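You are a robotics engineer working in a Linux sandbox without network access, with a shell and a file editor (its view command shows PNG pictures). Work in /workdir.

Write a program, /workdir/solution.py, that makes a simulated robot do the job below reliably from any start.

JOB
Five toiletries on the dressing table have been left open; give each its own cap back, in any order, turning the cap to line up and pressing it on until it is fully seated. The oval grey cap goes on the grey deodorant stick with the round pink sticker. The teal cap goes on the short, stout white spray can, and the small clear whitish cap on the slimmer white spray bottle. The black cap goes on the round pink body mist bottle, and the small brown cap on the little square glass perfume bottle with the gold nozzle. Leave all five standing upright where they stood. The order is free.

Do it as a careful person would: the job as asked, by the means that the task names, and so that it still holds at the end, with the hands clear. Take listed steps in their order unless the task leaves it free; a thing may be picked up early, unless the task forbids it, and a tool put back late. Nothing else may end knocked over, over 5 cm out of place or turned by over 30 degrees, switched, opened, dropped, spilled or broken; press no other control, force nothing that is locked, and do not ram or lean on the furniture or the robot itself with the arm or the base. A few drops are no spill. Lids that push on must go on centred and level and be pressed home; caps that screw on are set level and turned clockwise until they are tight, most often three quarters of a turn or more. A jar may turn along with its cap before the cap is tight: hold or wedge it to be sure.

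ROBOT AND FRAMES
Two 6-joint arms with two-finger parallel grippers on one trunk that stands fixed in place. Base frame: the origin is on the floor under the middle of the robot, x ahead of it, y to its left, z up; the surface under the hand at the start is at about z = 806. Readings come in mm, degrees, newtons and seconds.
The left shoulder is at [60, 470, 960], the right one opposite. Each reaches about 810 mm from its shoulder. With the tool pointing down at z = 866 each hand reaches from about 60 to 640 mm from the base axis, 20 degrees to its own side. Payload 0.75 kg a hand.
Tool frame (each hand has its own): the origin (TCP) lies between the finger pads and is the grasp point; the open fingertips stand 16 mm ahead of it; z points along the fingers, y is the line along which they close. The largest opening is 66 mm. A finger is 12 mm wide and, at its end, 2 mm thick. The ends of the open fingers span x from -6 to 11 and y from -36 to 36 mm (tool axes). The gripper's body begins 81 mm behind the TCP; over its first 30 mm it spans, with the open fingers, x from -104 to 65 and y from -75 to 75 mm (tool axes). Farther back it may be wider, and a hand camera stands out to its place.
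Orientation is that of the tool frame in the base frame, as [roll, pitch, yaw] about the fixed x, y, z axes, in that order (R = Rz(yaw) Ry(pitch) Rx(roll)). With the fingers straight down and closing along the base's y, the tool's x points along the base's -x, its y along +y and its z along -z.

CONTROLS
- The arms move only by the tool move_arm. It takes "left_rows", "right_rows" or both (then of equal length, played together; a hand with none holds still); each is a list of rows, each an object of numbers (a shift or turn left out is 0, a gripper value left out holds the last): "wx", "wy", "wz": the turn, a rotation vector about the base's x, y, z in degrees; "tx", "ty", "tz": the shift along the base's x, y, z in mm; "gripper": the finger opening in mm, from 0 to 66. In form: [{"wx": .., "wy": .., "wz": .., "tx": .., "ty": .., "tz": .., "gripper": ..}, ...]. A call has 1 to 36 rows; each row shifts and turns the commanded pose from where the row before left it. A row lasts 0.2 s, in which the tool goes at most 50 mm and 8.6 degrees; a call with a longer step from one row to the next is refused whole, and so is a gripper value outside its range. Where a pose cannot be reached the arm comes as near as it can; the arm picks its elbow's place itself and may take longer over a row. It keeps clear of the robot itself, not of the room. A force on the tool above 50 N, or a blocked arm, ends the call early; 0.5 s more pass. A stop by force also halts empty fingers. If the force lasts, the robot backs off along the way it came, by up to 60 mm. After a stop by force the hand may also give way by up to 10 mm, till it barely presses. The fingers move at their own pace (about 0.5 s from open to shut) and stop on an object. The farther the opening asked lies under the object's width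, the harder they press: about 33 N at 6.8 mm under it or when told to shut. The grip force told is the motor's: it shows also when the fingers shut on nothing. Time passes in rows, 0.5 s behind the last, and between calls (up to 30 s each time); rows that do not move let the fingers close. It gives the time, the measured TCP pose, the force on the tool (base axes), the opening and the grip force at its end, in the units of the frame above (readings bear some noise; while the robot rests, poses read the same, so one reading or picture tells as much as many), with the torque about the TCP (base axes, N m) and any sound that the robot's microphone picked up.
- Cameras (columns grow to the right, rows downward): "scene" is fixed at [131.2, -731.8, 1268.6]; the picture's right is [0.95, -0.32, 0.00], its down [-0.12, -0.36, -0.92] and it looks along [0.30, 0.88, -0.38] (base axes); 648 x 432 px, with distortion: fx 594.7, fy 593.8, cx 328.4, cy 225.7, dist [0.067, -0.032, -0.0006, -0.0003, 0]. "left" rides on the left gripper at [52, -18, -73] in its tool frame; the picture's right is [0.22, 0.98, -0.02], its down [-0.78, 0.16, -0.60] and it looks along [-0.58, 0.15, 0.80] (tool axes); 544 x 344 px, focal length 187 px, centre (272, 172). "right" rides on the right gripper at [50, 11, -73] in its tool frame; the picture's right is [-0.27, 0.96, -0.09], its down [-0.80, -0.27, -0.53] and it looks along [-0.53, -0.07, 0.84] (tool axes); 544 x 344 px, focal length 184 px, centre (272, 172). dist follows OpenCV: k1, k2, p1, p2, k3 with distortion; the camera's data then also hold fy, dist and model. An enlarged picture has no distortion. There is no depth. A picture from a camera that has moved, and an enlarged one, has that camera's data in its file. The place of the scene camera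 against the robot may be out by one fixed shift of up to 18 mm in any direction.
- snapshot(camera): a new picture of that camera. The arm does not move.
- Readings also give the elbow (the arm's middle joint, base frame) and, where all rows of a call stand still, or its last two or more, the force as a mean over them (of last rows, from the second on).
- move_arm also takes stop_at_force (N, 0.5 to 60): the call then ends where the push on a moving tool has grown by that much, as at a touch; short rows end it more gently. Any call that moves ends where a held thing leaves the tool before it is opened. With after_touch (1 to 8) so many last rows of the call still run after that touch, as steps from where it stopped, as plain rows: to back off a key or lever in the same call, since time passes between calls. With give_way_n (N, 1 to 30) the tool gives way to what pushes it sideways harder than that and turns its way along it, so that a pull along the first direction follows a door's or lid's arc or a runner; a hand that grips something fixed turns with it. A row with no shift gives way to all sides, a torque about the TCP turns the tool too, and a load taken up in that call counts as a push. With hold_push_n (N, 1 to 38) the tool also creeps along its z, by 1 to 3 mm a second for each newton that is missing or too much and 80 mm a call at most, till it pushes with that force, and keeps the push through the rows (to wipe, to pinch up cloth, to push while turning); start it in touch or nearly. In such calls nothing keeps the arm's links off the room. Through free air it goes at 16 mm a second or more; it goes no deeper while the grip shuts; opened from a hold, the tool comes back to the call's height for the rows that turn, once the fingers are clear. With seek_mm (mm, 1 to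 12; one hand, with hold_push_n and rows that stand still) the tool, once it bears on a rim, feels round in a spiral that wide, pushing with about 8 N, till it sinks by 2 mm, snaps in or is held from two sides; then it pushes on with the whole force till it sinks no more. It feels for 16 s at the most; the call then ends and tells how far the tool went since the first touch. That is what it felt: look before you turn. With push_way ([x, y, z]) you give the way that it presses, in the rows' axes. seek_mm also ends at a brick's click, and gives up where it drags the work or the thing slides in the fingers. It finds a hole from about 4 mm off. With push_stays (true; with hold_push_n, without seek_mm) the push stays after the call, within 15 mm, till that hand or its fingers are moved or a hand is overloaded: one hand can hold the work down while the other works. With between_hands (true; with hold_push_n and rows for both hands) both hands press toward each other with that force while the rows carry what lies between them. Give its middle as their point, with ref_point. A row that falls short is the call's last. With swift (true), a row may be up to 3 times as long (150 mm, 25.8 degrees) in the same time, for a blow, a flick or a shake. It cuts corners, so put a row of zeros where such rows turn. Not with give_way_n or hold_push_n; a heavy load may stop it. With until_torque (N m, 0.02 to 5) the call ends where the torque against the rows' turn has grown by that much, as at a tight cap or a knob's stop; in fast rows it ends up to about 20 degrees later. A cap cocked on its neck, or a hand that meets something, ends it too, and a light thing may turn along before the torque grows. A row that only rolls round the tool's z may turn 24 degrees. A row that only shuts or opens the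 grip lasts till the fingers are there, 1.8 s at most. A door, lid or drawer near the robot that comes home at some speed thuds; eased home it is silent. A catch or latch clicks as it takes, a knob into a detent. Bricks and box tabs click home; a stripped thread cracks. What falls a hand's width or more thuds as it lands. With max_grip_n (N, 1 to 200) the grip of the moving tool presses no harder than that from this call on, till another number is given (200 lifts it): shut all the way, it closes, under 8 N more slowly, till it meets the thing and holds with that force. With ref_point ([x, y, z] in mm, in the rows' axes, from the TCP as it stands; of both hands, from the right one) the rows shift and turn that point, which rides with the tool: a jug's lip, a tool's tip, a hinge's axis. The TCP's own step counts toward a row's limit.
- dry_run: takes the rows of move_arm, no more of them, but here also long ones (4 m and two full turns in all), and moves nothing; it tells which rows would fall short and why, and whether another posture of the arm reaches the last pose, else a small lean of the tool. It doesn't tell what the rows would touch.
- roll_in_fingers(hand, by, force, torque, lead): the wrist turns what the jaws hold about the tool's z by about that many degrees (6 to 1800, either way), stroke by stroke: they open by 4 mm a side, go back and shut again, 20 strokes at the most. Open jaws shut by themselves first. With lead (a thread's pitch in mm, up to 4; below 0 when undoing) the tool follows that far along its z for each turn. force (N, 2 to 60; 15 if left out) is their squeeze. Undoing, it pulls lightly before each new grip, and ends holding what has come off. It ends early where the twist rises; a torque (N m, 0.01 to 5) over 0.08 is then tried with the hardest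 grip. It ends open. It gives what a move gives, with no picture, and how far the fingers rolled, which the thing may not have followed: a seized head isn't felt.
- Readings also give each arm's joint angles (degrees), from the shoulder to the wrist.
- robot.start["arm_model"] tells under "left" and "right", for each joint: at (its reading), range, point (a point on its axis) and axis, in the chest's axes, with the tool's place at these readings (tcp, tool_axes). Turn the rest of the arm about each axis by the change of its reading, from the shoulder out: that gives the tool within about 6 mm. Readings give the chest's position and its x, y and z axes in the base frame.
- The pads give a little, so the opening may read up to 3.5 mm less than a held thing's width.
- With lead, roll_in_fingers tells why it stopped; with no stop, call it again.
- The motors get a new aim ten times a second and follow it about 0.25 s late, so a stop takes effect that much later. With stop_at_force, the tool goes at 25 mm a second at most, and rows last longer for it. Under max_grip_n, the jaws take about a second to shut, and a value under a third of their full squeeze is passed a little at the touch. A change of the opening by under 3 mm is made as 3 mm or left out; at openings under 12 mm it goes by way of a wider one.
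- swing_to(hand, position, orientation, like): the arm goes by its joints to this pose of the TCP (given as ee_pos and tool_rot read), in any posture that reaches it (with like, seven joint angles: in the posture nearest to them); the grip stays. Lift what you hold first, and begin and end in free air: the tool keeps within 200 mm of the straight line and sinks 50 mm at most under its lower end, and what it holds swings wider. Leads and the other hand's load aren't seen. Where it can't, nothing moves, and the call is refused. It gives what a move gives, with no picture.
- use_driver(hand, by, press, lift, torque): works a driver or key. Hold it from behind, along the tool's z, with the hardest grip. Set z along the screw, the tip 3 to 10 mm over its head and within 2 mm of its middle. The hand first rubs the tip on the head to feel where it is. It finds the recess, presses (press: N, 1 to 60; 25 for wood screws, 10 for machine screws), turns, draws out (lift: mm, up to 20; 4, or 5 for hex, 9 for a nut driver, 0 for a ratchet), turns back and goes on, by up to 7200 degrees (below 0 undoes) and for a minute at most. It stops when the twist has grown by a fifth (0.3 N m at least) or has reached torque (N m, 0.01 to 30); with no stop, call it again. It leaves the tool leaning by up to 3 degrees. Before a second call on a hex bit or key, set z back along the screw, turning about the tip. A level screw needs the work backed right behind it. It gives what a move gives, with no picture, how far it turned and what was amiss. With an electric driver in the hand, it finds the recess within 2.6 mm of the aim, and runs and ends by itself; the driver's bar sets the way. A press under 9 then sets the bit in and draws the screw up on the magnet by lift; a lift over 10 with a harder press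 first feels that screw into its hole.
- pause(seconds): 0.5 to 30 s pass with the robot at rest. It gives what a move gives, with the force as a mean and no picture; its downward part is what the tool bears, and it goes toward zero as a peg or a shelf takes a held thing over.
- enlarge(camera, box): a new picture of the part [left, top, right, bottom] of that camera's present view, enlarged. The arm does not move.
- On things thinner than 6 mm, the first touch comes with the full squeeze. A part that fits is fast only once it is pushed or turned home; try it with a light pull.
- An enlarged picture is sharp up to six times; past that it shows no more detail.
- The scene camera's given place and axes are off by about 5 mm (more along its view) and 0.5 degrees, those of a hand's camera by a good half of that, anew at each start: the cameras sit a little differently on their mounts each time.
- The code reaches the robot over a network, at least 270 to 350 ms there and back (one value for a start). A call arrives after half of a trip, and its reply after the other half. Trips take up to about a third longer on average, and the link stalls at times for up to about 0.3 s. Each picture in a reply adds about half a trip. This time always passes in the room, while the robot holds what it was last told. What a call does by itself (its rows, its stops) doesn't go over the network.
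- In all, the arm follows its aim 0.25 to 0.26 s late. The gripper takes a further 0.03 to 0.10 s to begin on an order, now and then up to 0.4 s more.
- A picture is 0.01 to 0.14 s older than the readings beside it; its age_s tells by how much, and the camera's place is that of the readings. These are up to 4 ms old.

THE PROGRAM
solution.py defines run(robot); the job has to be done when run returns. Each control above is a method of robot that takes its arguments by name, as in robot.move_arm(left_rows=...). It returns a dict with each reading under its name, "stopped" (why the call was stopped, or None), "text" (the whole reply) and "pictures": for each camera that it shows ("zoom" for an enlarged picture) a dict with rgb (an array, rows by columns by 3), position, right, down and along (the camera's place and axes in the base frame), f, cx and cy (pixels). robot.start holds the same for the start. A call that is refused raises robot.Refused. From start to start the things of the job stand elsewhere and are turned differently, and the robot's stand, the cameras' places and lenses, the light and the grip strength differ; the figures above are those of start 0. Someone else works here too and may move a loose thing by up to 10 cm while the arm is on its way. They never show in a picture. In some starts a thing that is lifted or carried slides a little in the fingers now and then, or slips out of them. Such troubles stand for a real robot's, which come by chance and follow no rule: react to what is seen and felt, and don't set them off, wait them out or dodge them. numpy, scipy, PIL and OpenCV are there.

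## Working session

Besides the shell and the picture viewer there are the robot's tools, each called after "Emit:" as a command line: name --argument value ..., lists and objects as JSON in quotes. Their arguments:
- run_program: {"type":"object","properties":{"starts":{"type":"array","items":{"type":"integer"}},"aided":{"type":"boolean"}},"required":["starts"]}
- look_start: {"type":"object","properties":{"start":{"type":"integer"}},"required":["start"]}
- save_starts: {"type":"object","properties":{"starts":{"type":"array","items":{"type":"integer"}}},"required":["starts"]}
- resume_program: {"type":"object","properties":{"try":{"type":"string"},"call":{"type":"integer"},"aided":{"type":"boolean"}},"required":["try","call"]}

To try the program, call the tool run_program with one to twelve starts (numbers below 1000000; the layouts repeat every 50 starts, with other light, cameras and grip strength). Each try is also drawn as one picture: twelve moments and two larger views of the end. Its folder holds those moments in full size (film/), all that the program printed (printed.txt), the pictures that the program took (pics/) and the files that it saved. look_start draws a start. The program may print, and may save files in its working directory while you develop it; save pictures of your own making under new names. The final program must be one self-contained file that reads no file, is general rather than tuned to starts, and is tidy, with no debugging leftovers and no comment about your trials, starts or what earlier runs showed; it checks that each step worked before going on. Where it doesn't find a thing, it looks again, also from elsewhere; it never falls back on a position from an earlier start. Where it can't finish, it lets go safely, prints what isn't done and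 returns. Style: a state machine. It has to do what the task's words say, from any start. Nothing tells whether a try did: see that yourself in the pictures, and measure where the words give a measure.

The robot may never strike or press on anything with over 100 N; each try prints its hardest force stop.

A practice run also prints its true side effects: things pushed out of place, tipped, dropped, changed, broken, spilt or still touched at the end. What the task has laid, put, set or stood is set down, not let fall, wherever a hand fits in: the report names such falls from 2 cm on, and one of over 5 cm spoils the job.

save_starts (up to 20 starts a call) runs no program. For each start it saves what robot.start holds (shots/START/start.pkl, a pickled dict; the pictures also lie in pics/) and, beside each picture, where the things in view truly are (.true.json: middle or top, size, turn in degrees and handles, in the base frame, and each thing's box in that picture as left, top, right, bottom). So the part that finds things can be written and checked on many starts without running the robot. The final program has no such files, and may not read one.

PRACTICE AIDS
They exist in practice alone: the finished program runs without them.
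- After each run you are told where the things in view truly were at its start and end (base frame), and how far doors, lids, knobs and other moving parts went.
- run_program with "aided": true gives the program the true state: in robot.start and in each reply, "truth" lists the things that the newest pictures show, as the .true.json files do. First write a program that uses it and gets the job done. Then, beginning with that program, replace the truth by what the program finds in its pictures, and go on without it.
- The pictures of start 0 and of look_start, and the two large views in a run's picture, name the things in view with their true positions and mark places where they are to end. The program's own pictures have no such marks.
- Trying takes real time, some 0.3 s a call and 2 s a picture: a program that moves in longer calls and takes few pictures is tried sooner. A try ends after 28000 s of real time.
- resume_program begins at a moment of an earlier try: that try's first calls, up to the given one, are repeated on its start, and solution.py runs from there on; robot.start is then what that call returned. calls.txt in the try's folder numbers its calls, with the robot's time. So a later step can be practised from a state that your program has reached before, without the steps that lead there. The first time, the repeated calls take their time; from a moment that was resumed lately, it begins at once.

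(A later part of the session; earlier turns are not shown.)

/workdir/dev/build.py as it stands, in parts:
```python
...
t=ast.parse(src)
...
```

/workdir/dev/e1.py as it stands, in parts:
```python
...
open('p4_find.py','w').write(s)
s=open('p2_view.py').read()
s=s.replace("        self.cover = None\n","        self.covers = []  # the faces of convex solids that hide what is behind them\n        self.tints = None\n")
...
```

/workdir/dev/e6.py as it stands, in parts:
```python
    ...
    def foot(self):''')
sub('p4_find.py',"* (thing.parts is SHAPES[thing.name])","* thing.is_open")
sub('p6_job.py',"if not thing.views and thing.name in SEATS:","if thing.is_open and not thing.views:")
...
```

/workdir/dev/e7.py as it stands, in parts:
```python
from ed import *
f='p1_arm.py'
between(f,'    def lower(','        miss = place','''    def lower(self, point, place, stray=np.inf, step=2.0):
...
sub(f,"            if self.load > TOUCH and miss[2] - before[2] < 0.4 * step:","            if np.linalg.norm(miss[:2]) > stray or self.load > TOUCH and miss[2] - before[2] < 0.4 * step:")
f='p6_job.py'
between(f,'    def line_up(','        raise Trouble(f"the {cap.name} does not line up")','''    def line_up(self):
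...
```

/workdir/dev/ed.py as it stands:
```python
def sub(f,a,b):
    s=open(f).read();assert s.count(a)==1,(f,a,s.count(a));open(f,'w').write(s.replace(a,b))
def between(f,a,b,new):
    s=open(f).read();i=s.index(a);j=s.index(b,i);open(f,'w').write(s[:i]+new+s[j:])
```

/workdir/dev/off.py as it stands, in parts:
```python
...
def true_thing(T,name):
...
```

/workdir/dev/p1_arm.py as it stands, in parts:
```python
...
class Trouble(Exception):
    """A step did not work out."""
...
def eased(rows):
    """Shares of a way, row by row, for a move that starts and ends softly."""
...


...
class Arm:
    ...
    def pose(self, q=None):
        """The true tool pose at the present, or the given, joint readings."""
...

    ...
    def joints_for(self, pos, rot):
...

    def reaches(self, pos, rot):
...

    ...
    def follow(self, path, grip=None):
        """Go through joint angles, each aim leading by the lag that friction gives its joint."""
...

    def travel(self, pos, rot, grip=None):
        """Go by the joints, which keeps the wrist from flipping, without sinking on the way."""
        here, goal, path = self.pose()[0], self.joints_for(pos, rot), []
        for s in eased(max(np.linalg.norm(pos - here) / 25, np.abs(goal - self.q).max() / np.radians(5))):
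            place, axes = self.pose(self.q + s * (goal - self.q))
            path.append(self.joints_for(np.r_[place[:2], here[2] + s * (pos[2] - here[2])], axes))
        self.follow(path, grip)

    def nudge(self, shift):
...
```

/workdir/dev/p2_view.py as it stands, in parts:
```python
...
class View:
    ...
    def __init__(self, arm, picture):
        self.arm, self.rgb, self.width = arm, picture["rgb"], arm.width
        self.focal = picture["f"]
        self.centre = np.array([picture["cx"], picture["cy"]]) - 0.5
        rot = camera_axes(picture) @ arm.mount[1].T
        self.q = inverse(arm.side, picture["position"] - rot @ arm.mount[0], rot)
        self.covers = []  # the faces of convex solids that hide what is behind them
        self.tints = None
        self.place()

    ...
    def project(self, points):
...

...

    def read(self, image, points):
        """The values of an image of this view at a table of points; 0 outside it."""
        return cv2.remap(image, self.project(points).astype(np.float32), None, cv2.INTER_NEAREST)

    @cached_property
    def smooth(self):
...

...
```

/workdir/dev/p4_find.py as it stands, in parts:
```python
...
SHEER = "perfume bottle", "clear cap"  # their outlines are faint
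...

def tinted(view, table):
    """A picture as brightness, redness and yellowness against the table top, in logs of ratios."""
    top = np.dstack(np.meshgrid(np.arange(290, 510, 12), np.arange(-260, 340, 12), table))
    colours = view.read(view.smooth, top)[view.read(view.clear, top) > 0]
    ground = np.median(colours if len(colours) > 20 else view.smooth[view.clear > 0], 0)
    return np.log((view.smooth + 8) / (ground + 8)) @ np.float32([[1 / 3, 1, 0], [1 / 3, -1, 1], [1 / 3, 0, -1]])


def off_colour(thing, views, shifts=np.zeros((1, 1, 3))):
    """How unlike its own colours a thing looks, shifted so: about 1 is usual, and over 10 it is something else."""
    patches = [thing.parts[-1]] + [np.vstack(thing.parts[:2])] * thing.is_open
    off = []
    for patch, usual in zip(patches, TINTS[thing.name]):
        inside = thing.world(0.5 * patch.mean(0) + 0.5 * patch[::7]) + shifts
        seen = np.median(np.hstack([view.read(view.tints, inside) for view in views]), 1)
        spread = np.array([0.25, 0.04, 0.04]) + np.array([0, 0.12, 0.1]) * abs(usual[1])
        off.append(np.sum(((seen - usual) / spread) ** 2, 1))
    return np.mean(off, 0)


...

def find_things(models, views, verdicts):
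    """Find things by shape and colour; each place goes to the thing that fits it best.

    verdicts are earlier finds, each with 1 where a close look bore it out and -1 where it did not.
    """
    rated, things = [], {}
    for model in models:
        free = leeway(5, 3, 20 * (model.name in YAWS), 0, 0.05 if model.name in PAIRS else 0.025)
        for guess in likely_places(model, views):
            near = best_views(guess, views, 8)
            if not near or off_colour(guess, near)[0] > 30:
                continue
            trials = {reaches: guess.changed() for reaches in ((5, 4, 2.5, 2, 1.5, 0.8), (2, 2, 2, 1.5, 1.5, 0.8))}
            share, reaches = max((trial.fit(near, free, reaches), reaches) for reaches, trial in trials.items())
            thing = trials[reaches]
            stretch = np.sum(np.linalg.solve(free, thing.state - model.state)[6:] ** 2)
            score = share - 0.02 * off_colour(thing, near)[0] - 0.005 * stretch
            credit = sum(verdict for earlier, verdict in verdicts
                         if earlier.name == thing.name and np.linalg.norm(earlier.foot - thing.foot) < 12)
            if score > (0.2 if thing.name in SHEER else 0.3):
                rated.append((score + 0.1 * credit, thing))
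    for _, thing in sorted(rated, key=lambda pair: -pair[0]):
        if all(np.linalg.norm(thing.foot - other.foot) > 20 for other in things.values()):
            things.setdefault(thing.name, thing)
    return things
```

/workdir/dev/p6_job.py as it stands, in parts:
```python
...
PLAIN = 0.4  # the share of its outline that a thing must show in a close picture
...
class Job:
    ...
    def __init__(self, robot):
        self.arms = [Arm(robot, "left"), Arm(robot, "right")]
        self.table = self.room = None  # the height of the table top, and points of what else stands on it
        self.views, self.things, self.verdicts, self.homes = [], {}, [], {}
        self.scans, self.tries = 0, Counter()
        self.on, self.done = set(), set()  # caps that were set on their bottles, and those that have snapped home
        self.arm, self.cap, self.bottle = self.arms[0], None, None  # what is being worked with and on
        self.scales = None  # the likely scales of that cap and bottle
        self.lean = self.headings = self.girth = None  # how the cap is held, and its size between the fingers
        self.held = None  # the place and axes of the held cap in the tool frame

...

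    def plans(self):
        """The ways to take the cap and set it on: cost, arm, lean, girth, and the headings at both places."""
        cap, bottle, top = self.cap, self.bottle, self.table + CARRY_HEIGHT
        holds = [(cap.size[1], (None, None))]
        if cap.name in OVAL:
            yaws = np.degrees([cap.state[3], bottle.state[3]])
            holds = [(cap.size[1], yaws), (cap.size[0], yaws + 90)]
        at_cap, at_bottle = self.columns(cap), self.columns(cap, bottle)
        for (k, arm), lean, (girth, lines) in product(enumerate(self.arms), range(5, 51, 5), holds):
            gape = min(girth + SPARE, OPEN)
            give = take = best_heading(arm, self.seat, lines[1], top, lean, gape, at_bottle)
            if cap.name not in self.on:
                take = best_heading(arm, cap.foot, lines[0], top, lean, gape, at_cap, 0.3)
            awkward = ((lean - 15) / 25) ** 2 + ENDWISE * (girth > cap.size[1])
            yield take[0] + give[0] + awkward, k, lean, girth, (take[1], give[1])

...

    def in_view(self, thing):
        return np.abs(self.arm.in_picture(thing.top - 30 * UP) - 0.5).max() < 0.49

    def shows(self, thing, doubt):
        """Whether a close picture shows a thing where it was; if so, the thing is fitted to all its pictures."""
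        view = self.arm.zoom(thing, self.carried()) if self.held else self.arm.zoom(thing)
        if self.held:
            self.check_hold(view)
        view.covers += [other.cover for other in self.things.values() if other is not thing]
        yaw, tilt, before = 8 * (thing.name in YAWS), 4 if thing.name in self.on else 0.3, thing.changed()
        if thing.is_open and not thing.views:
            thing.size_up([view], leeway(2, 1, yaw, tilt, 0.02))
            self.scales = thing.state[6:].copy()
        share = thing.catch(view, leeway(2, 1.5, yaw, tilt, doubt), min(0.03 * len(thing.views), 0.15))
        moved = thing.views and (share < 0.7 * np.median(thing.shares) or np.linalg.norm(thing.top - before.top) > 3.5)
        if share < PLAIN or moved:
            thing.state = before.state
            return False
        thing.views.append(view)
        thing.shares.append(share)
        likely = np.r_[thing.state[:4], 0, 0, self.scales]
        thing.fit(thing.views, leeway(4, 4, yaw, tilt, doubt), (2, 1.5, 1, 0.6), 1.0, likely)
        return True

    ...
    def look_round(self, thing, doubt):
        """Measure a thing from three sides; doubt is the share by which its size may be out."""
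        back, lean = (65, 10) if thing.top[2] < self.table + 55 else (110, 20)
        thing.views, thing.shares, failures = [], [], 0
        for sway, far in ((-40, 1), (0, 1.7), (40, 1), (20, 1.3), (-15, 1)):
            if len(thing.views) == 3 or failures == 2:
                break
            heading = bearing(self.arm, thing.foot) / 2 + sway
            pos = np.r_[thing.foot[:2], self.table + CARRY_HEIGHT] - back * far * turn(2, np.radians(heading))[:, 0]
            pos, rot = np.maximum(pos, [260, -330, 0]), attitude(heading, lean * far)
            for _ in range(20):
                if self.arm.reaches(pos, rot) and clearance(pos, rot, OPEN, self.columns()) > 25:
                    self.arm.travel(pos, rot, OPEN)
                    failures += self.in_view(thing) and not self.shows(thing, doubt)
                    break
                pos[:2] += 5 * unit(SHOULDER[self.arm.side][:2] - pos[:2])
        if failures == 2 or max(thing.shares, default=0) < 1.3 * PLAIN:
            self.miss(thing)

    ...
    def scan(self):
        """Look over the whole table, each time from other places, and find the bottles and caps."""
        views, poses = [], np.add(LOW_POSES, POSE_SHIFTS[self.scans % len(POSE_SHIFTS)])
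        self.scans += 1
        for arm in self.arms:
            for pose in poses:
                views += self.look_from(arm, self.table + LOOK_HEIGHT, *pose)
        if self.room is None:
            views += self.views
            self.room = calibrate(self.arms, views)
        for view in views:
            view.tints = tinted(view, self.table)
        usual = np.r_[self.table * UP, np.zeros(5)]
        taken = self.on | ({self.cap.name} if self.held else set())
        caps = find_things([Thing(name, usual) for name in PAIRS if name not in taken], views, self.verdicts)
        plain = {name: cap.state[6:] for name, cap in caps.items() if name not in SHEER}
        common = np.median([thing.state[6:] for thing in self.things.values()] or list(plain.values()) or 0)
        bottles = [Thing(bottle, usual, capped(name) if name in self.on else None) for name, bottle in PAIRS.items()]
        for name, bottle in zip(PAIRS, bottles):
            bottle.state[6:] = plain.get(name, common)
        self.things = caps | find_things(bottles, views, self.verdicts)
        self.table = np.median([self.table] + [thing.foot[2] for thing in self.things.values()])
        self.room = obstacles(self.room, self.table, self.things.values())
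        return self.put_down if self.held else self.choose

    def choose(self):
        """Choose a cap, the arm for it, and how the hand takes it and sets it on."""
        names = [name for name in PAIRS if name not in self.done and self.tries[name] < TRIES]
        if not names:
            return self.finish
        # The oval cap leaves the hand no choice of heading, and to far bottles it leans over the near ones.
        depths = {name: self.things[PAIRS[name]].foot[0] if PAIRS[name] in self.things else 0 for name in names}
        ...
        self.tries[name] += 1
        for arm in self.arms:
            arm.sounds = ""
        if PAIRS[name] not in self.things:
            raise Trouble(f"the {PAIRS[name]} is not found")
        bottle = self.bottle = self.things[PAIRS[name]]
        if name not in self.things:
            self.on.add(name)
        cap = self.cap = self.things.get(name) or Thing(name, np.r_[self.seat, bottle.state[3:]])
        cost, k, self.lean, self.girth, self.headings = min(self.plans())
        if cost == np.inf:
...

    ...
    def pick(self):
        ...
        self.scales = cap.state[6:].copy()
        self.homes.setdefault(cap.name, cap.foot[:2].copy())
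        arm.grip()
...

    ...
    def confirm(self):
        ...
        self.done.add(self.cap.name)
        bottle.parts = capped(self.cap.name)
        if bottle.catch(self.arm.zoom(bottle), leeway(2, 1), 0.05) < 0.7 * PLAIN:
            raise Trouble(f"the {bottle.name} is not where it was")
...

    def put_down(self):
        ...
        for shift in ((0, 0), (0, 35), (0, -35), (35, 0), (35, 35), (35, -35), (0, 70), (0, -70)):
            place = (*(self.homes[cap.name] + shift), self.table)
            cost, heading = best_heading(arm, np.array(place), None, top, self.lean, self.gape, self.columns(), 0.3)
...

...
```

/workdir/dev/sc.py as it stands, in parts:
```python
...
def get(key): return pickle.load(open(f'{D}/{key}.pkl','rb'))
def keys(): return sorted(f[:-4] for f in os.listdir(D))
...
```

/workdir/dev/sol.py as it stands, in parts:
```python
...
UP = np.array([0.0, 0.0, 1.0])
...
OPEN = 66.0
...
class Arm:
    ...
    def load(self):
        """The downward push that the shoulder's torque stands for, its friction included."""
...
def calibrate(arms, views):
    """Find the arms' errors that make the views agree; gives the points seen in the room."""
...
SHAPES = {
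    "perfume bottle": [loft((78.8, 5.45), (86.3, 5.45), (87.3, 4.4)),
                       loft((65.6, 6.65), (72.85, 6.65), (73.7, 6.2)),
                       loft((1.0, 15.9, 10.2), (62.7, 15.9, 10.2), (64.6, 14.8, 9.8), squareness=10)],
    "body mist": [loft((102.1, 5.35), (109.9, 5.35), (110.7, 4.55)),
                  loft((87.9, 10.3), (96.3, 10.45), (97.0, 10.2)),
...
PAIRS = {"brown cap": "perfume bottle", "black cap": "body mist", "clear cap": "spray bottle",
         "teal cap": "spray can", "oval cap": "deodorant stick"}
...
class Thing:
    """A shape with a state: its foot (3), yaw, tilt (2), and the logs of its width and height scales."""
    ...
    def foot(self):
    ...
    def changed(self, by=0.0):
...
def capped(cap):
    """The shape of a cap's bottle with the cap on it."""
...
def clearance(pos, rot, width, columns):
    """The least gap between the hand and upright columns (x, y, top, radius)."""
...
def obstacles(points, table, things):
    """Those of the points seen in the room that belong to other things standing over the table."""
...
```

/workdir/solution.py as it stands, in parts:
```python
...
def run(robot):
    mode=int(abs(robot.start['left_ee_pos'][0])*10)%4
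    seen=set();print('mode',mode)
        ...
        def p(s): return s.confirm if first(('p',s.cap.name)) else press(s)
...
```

View /workdir/dev/m.png

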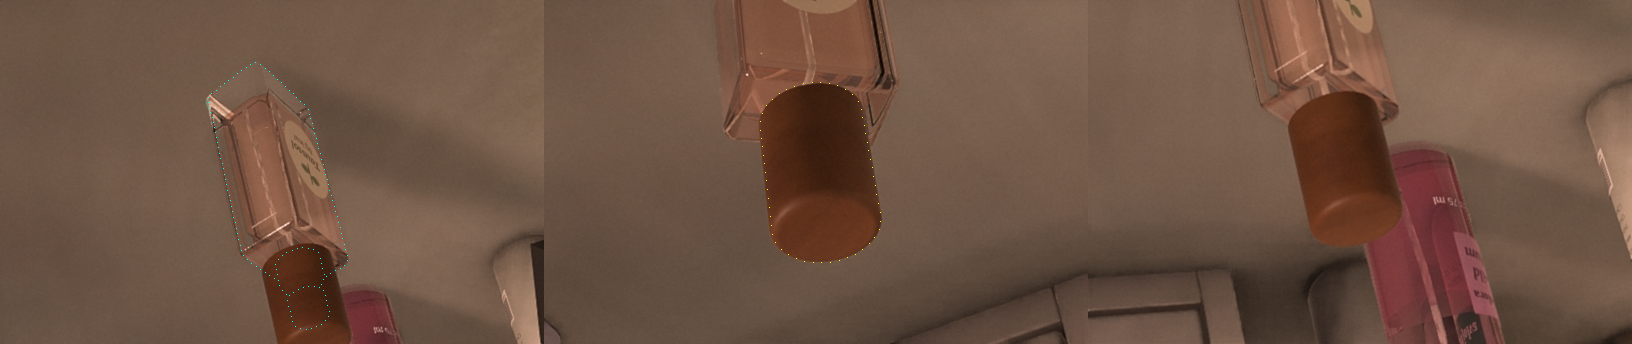

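```bash
cd /workdir/dev; python3 - <<'E'
from ed import *
sub('p1_arm.py','''        """Go by the joints, which keeps the wrist from flipping, without sinking on the way."""
        here, goal, path = self.pose()[0], self.joints_for(pos, rot), []
        for s in eased(max(np.linalg.norm(pos - here) / 25, np.abs(goal - self.q).max() / np.radians(5))):
            place, axes = self.pose(self.q + s * (goal - self.q))
            path.append(self.joints_for(np.r_[place[:2], here[2] + s * (pos[2] - here[2])], axes))
        self.follow(path, grip)
''','''        """Go a long way along a straight line, turning by the joints, which keeps the wrist from flipping."""
        self.follow([self.joints_for(*pose) for pose in self.route(pos, rot)], grip)
''')
sub('p1_arm.py','''    def travel(self''','''    def route(self, pos, rot):
        here, turns = self.pose()[0], self.joints_for(pos, rot) - self.q
        shares = eased(max(np.linalg.norm(pos - here) / 25, np.abs(turns).max() / np.radians(5)))
        return [(here + s * (pos - here), self.pose(self.q + s * turns)[1]) for s in shares]

    def travel(self''')
sub('p2_view.py','''        self.tints = None
''','''        self.ground = None  # the colour of the table top
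''')
sub('p2_view.py','''    def read(self, image, points):
        """The values of an image of this view at a table of points; 0 outside it."""
        return cv2.remap(image, self.project(points).astype(np.float32), None, cv2.INTER_NEAREST)
''','''    def read(self, image, points, outside=0):
        """The values of an image of this view at a table of points."""
        return cv2.remap(image, self.project(points).astype(np.float32), None, cv2.INTER_NEAREST, borderValue=outside)

    def note_ground(self, table):
        top = np.dstack(np.meshgrid(np.arange(290, 510, 12), np.arange(-260, 340, 12), table))
        colours = self.read(self.smooth, top)[self.read(self.clear, top) > 0]
        self.ground = np.median(colours if len(colours) > 20 else self.smooth[self.clear > 0], 0)

    def tints(self, points):
        """Brightness, redness and yellowness against the table top, in logs of ratios."""
        ratios = (self.read(self.smooth, points, self.ground.tolist()) + 8) / (self.ground + 8)
        return np.log(ratios) @ np.array([[1 / 3, 1, 0], [1 / 3, -1, 1], [1 / 3, 0, -1]])
''')
between('p4_find.py','def tinted(','def off_colour','')
sub('p4_find.py','view.read(view.tints, inside)','view.tints(inside)')
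sub('p4_find.py','''def find_things(models, views, verdicts):
    """Find things by shape and colour; each place goes to the thing that fits it best.
''','''def candidates(models, views, verdicts):
    """Things that suit the models in shape and colour, each with a score.
''')
sub('p4_find.py','    rated, things = [], {}\n','    rated = []\n')
sub('p4_find.py','''    for _, thing in sorted(rated''','''    return rated


def best_of(rated):
    """The best candidate of each name; each place goes to the thing that fits it best."""
    things = {}
    for _, thing in sorted(rated''')
E
du -sh ../runs/scans ../runs; df -h /workdir | tail -1; python3 - <<'E'
import sys; sys.path.insert(0,'/workdir/dev')
import sc
print(sc.keys())
E
```

```text
465M	../runs/scans
5.7G	../runs
/dev/vda        252G  7.7G   74G  10% /
['017_start4_0', '019_start0_0', '019_start11_0', '019_start1_0', '019_start20_0', '019_start25_0', '019_start3_0', '019_start7_0', '019_start9_0', '021_start0_0', '021_start2_0', '021_start5_0', '021_start8_0', '022_start10_0', '022_start12_0', '022_start12_1', '022_start12_2', '022_start12_3', '022_start13_0', '022_start13_1', '022_start13_2', '022_start13_3', '022_start6_0', '022_start6_1', '022_start6_2', '022_start6_3']
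```

```bash
cd /workdir/dev; python3 - <<'E'
from ed import *
sub('p6_job.py','            view.tints = tinted(view, self.table)\n','            view.note_ground(self.table)\n')
E
python3 build.py; sed -i 's/S\[:4\]/S[:12]/' sc.py; python3 sc.py 026 >/dev/null; cat > t30.py <<'E'
from sc import *
from multiprocessing import Pool
cv2.setNumThreads(1)
def one(p):
    V,z,T,on=get(p);o=[]
    for v in V: v.covers=[];v.__dict__.pop('tints',None);v.note_ground(z)
    for c,b in PAIRS.items():
        st=np.r_[0,0,z,0,0,0,true_thing(T,b).state[6:]];tt=true_thing(T,b);s=[]
        for parts in (None,capped(c)):
            R=candidates([Thing(b,st,parts)],V,[]);s.append(max([k for k,t in R if np.linalg.norm(t.foot-tt.foot)<12]+[0]))
        o.append(f'{b[:2]+b[6]} {"C" if c in on else "o"} {s[0]*100:.0f}/{s[1]*100:.0f}'+' WRONG'*int((s[1]>s[0])!=(c in on) or max(s)==0))
    return '|'.join([p[9:],*o])
K=[k for k in keys() if k.startswith('026') and k[-2:] in('_0','_4','_5')]
with Pool(2) as P:
    for l in P.imap(one,K): print(l,flush=True)
E
timeout 560 python3 t30.py
```

```text
NAME? scan find_things
unused best_of
unused candidates
1026_0|pee o 56/34|boi o 52/0|spb o 53/34|spc o 51/32|dea o 53/0
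1026_4|pee o 51/38|boi C 0/55|spb C 38/55|spc C 0/57|dea C 36/48
1026_5|pee C 0/69|boi C 31/48|spb C 39/56|spc C 0/61|dea C 34/50
12_0|pee o 41/21|boi o 56/0|spb o 67/45|spc o 66/41|dea o 64/48
12_4|pee o 45/32|boi C 32/64|spb C 45/64|spc C 0/69|dea C 0/58
12_5|pee C 0/61|boi C 31/62|spb C 45/64|spc C 0/70|dea C 42/59
14_0|pee o 37/27|boi o 51/32|spb o 53/33|spc o 60/36|dea o 60/37
14_4|pee C 0/58|boi C 0/50|spb C 32/57|spc C 0/67|dea C 38/59
14_5|pee C 0/58|boi C 0/50|spb C 34/58|spc C 0/69|dea C 34/57
16_0|pee o 43/32|boi o 58/37|spb o 60/39|spc o 58/36|dea o 69/49
16_4|pee o 44/32|boi C 42/65|spb C 40/55|spc C 0/71|dea C 41/64
16_5|pee C 0/57|boi C 42/68|spb C 40/49|spc C 0/64|dea C 41/60
17_0|pee o 34/23|boi o 49/0|spb o 67/42|spc o 71/51|dea o 68/48
17_4|pee C 0/54|boi C 32/58|spb o 71/41|spc C 0/69|dea C 34/60
17_5|pee C 0/57|boi C 0/56|spb C 47/75|spc C 0/65|dea C 33/51
18_0|pee o 27/23|boi o 56/0|spb o 47/37|spc o 57/40|dea o 62/38
19_0|pee o 46/31|boi o 61/0|spb o 67/43|spc o 60/40|dea o 66/48
19_4|pee C 0/56|boi C 36/69|spb o 66/42|spc C 0/71|dea C 39/61
19_5|pee C 0/62|boi C 30/66|spb o 65/42|spc C 0/73|dea C 37/62
21_0|pee o 31/26|boi o 48/35|spb o 62/0|spc o 66/43|dea o 60/0
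21_4|pee o 32/31|boi C 37/63|spb C 40/61|spc C 0/65|dea C 41/56
21_5|pee C 0/50|boi C 37/67|spb C 45/67|spc C 0/61|dea C 34/55
3003_0|pee o 40/27|boi o 48/0|spb o 55/41|spc o 72/48|dea o 71/55
33_0|pee o 46/33|boi o 62/34|spb o 58/38|spc o 60/39|dea o 67/0
33_4|pee o 46/35|boi o 66/38|spb o 54/37|spc o 61/38|dea o 68/33
```

```bash
cd /workdir/dev; python3 - <<'E'
from ed import *
f='p6_job.py'
between(f,'        if self.room is None:\n','    def choose(self):','''        if self.points is None:
            views, self.views = views + self.views, []
            self.points = calibrate(self.arms, views)
        self.things = self.search(views)
        self.on = {name for name, bottle in PAIRS.items() if bottle in self.things and not self.things[bottle].is_open}
        self.table = np.median([self.table] + [thing.foot[2] for thing in self.things.values()])
        self.room = obstacles(self.points, self.table, self.things.values())
        return self.put_down if self.held else self.choose

''')
sub(f,'''    def in_view(self, thing):''','''    def search(self, views):
        """The loose caps and the bottles in the views; a bottle whose cap has been taken may be wearing it."""
        for view in views:
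            view.note_ground(self.table)
        usual = np.r_[self.table * UP, np.zeros(5)]
        loose = [name for name in PAIRS if name not in self.done and not (self.held and name == self.cap.name)]
        rated = candidates([Thing(name, usual) for name in loose], views, self.verdicts)
        caps = {name: cap for name, cap in best_of(rated).items() if name not in SHEER} | self.taken
        common = np.median([cap.state for cap in caps.values()] or [usual], 0)
        for name, bottle in PAIRS.items():
            state = np.r_[usual[:6], (caps[name].state if name in caps else common)[6:]]
            shapes = [SHAPES[bottle]] * (name not in self.done) + [capped(name)] * (name in self.taken)
            rated += candidates([Thing(bottle, state, parts) for parts in shapes], views, self.verdicts)
        return best_of(rated)

    def in_view(self, thing):''')
sub(f,'''        self.table = self.room = None  # the height of the table top, and points of what else stands on it
        self.views, self.things, self.verdicts, self.homes = [], {}, [], {}
        self.scans, self.tries = 0, Counter()
''','''        self.table = None  # the height of the table top
        self.points = self.room = None  # points seen all round, and those of them on what else stands on the table
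        self.views, self.things, self.verdicts = [], {}, []
        self.scans, self.tries = 0, Counter()
        self.taken = {}  # caps as they stood when first picked up
''')
sub(f,"self.homes.setdefault(cap.name, cap.foot[:2].copy())","self.taken.setdefault(cap.name, cap.changed())")
sub(f,"self.homes[cap.name] + shift","self.taken[cap.name].foot[:2] + shift")
sub(f,'''        if PAIRS[name] not in self.things:
            raise Trouble(f"the {PAIRS[name]} is not found")
        bottle = self.bottle = self.things[PAIRS[name]]
        if name not in self.things:
            self.on.add(name)
        cap = self.cap = self.things.get(name) or Thing(name, np.r_[self.seat, bottle.state[3:]])
''','''        for wanted in (name, PAIRS[name]):
            if wanted not in self.things and wanted not in self.on:
                raise Trouble(f"the {wanted} is not found")
        bottle = self.bottle = self.things[PAIRS[name]]
        cap = self.cap = Thing(name, np.r_[self.seat, bottle.state[3:]]) if name in self.on else self.things[name]
''')
sub(f,'''        moved = thing.views and (share < 0.7 * np.median(thing.shares) or np.linalg.norm(thing.top - before.top) > 3.5)
        if share < PLAIN or moved:
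''','''        moved = np.linalg.norm(thing.top - before.top) > (np.inf, 7, 3.5)[min(len(thing.views), 2)]
        if moved or share < max(PLAIN, 0.7 * np.median(thing.shares or 0)):
''')
sub(f,'''                if self.arm.reaches(pos, rot) and clearance(pos, rot, OPEN, self.columns()) > 25:
''','''                if self.arm.reaches(pos, rot) and self.way_is_free(pos, rot):
''')
sub(f,'''    def plans(self):''','''    def way_is_free(self, pos, rot):
        """Whether the open hand has room at a pose and on the way to it."""
        columns = self.columns()
        gaps = [clearance(*pose, OPEN, columns) for pose in self.arm.route(pos, rot)]
        return gaps[-1] > 25 and min(gaps) > min(15, gaps[0] - 10)

    def plans(self):''')
sub(f,'''        bottle.parts = capped(self.cap.name)
''','''        bottle.parts, bottle.views = capped(self.cap.name), []
''')
sub('p4_find.py',"rated.append((score + 0.1 * credit, thing))","rated.append((score + 0.1 * credit + 0.05 * thing.is_open, thing))")
E
python3 build.py; grep -n "self.on\b" p6_job.py
```

```text
28:        self.on, self.done = set(), set()  # caps that were set on their bottles, and those that have snapped home
69:            if cap.name not in self.on:
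126:        yaw, tilt, before = 8 * (thing.name in YAWS), 4 if thing.name in self.on else 0.3, thing.changed()
143:        self.on.discard(thing.name)
187:        free = leeway(1.0, 0.1, 3 * (self.cap.name in YAWS), 3 if self.cap.name in self.on else 0.5)
245:        self.on = {name for name, bottle in PAIRS.items() if bottle in self.things and not self.things[bottle].is_open}
262:            if wanted not in self.things and wanted not in self.on:
265:        cap = self.cap = Thing(name, np.r_[self.seat, bottle.state[3:]]) if name in self.on else self.things[name]
272:        return self.inspect if name in self.on else self.measure
305:        return self.recover if cap.name in self.on else self.carry
335:        self.on.add(self.cap.name)
397:            self.on.discard(self.cap.name)
```

```bash
cd /workdir; cp solution.py dev/solution_emul.py; python3 - <<'E'
import pickle
k={pickle.load(open(f'/workdir/runs/026_start{s}/log.pkl','rb'))[2]['left_ee_pos'][0]:m for s,m in((14,0),(19,3))}
s=open('/workdir/solution.py').read().replace("mode=int(abs(robot.start['left_ee_pos'][0])*10)%4",f"mode={k}.get(robot.start['left_ee_pos'][0],-1)")
open('/workdir/solution.py','w').write(s);print(k)
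E
cp dev/sol.py dev/sol_027.py
```

```text
{322.0: 0, 280.3: 3}
```

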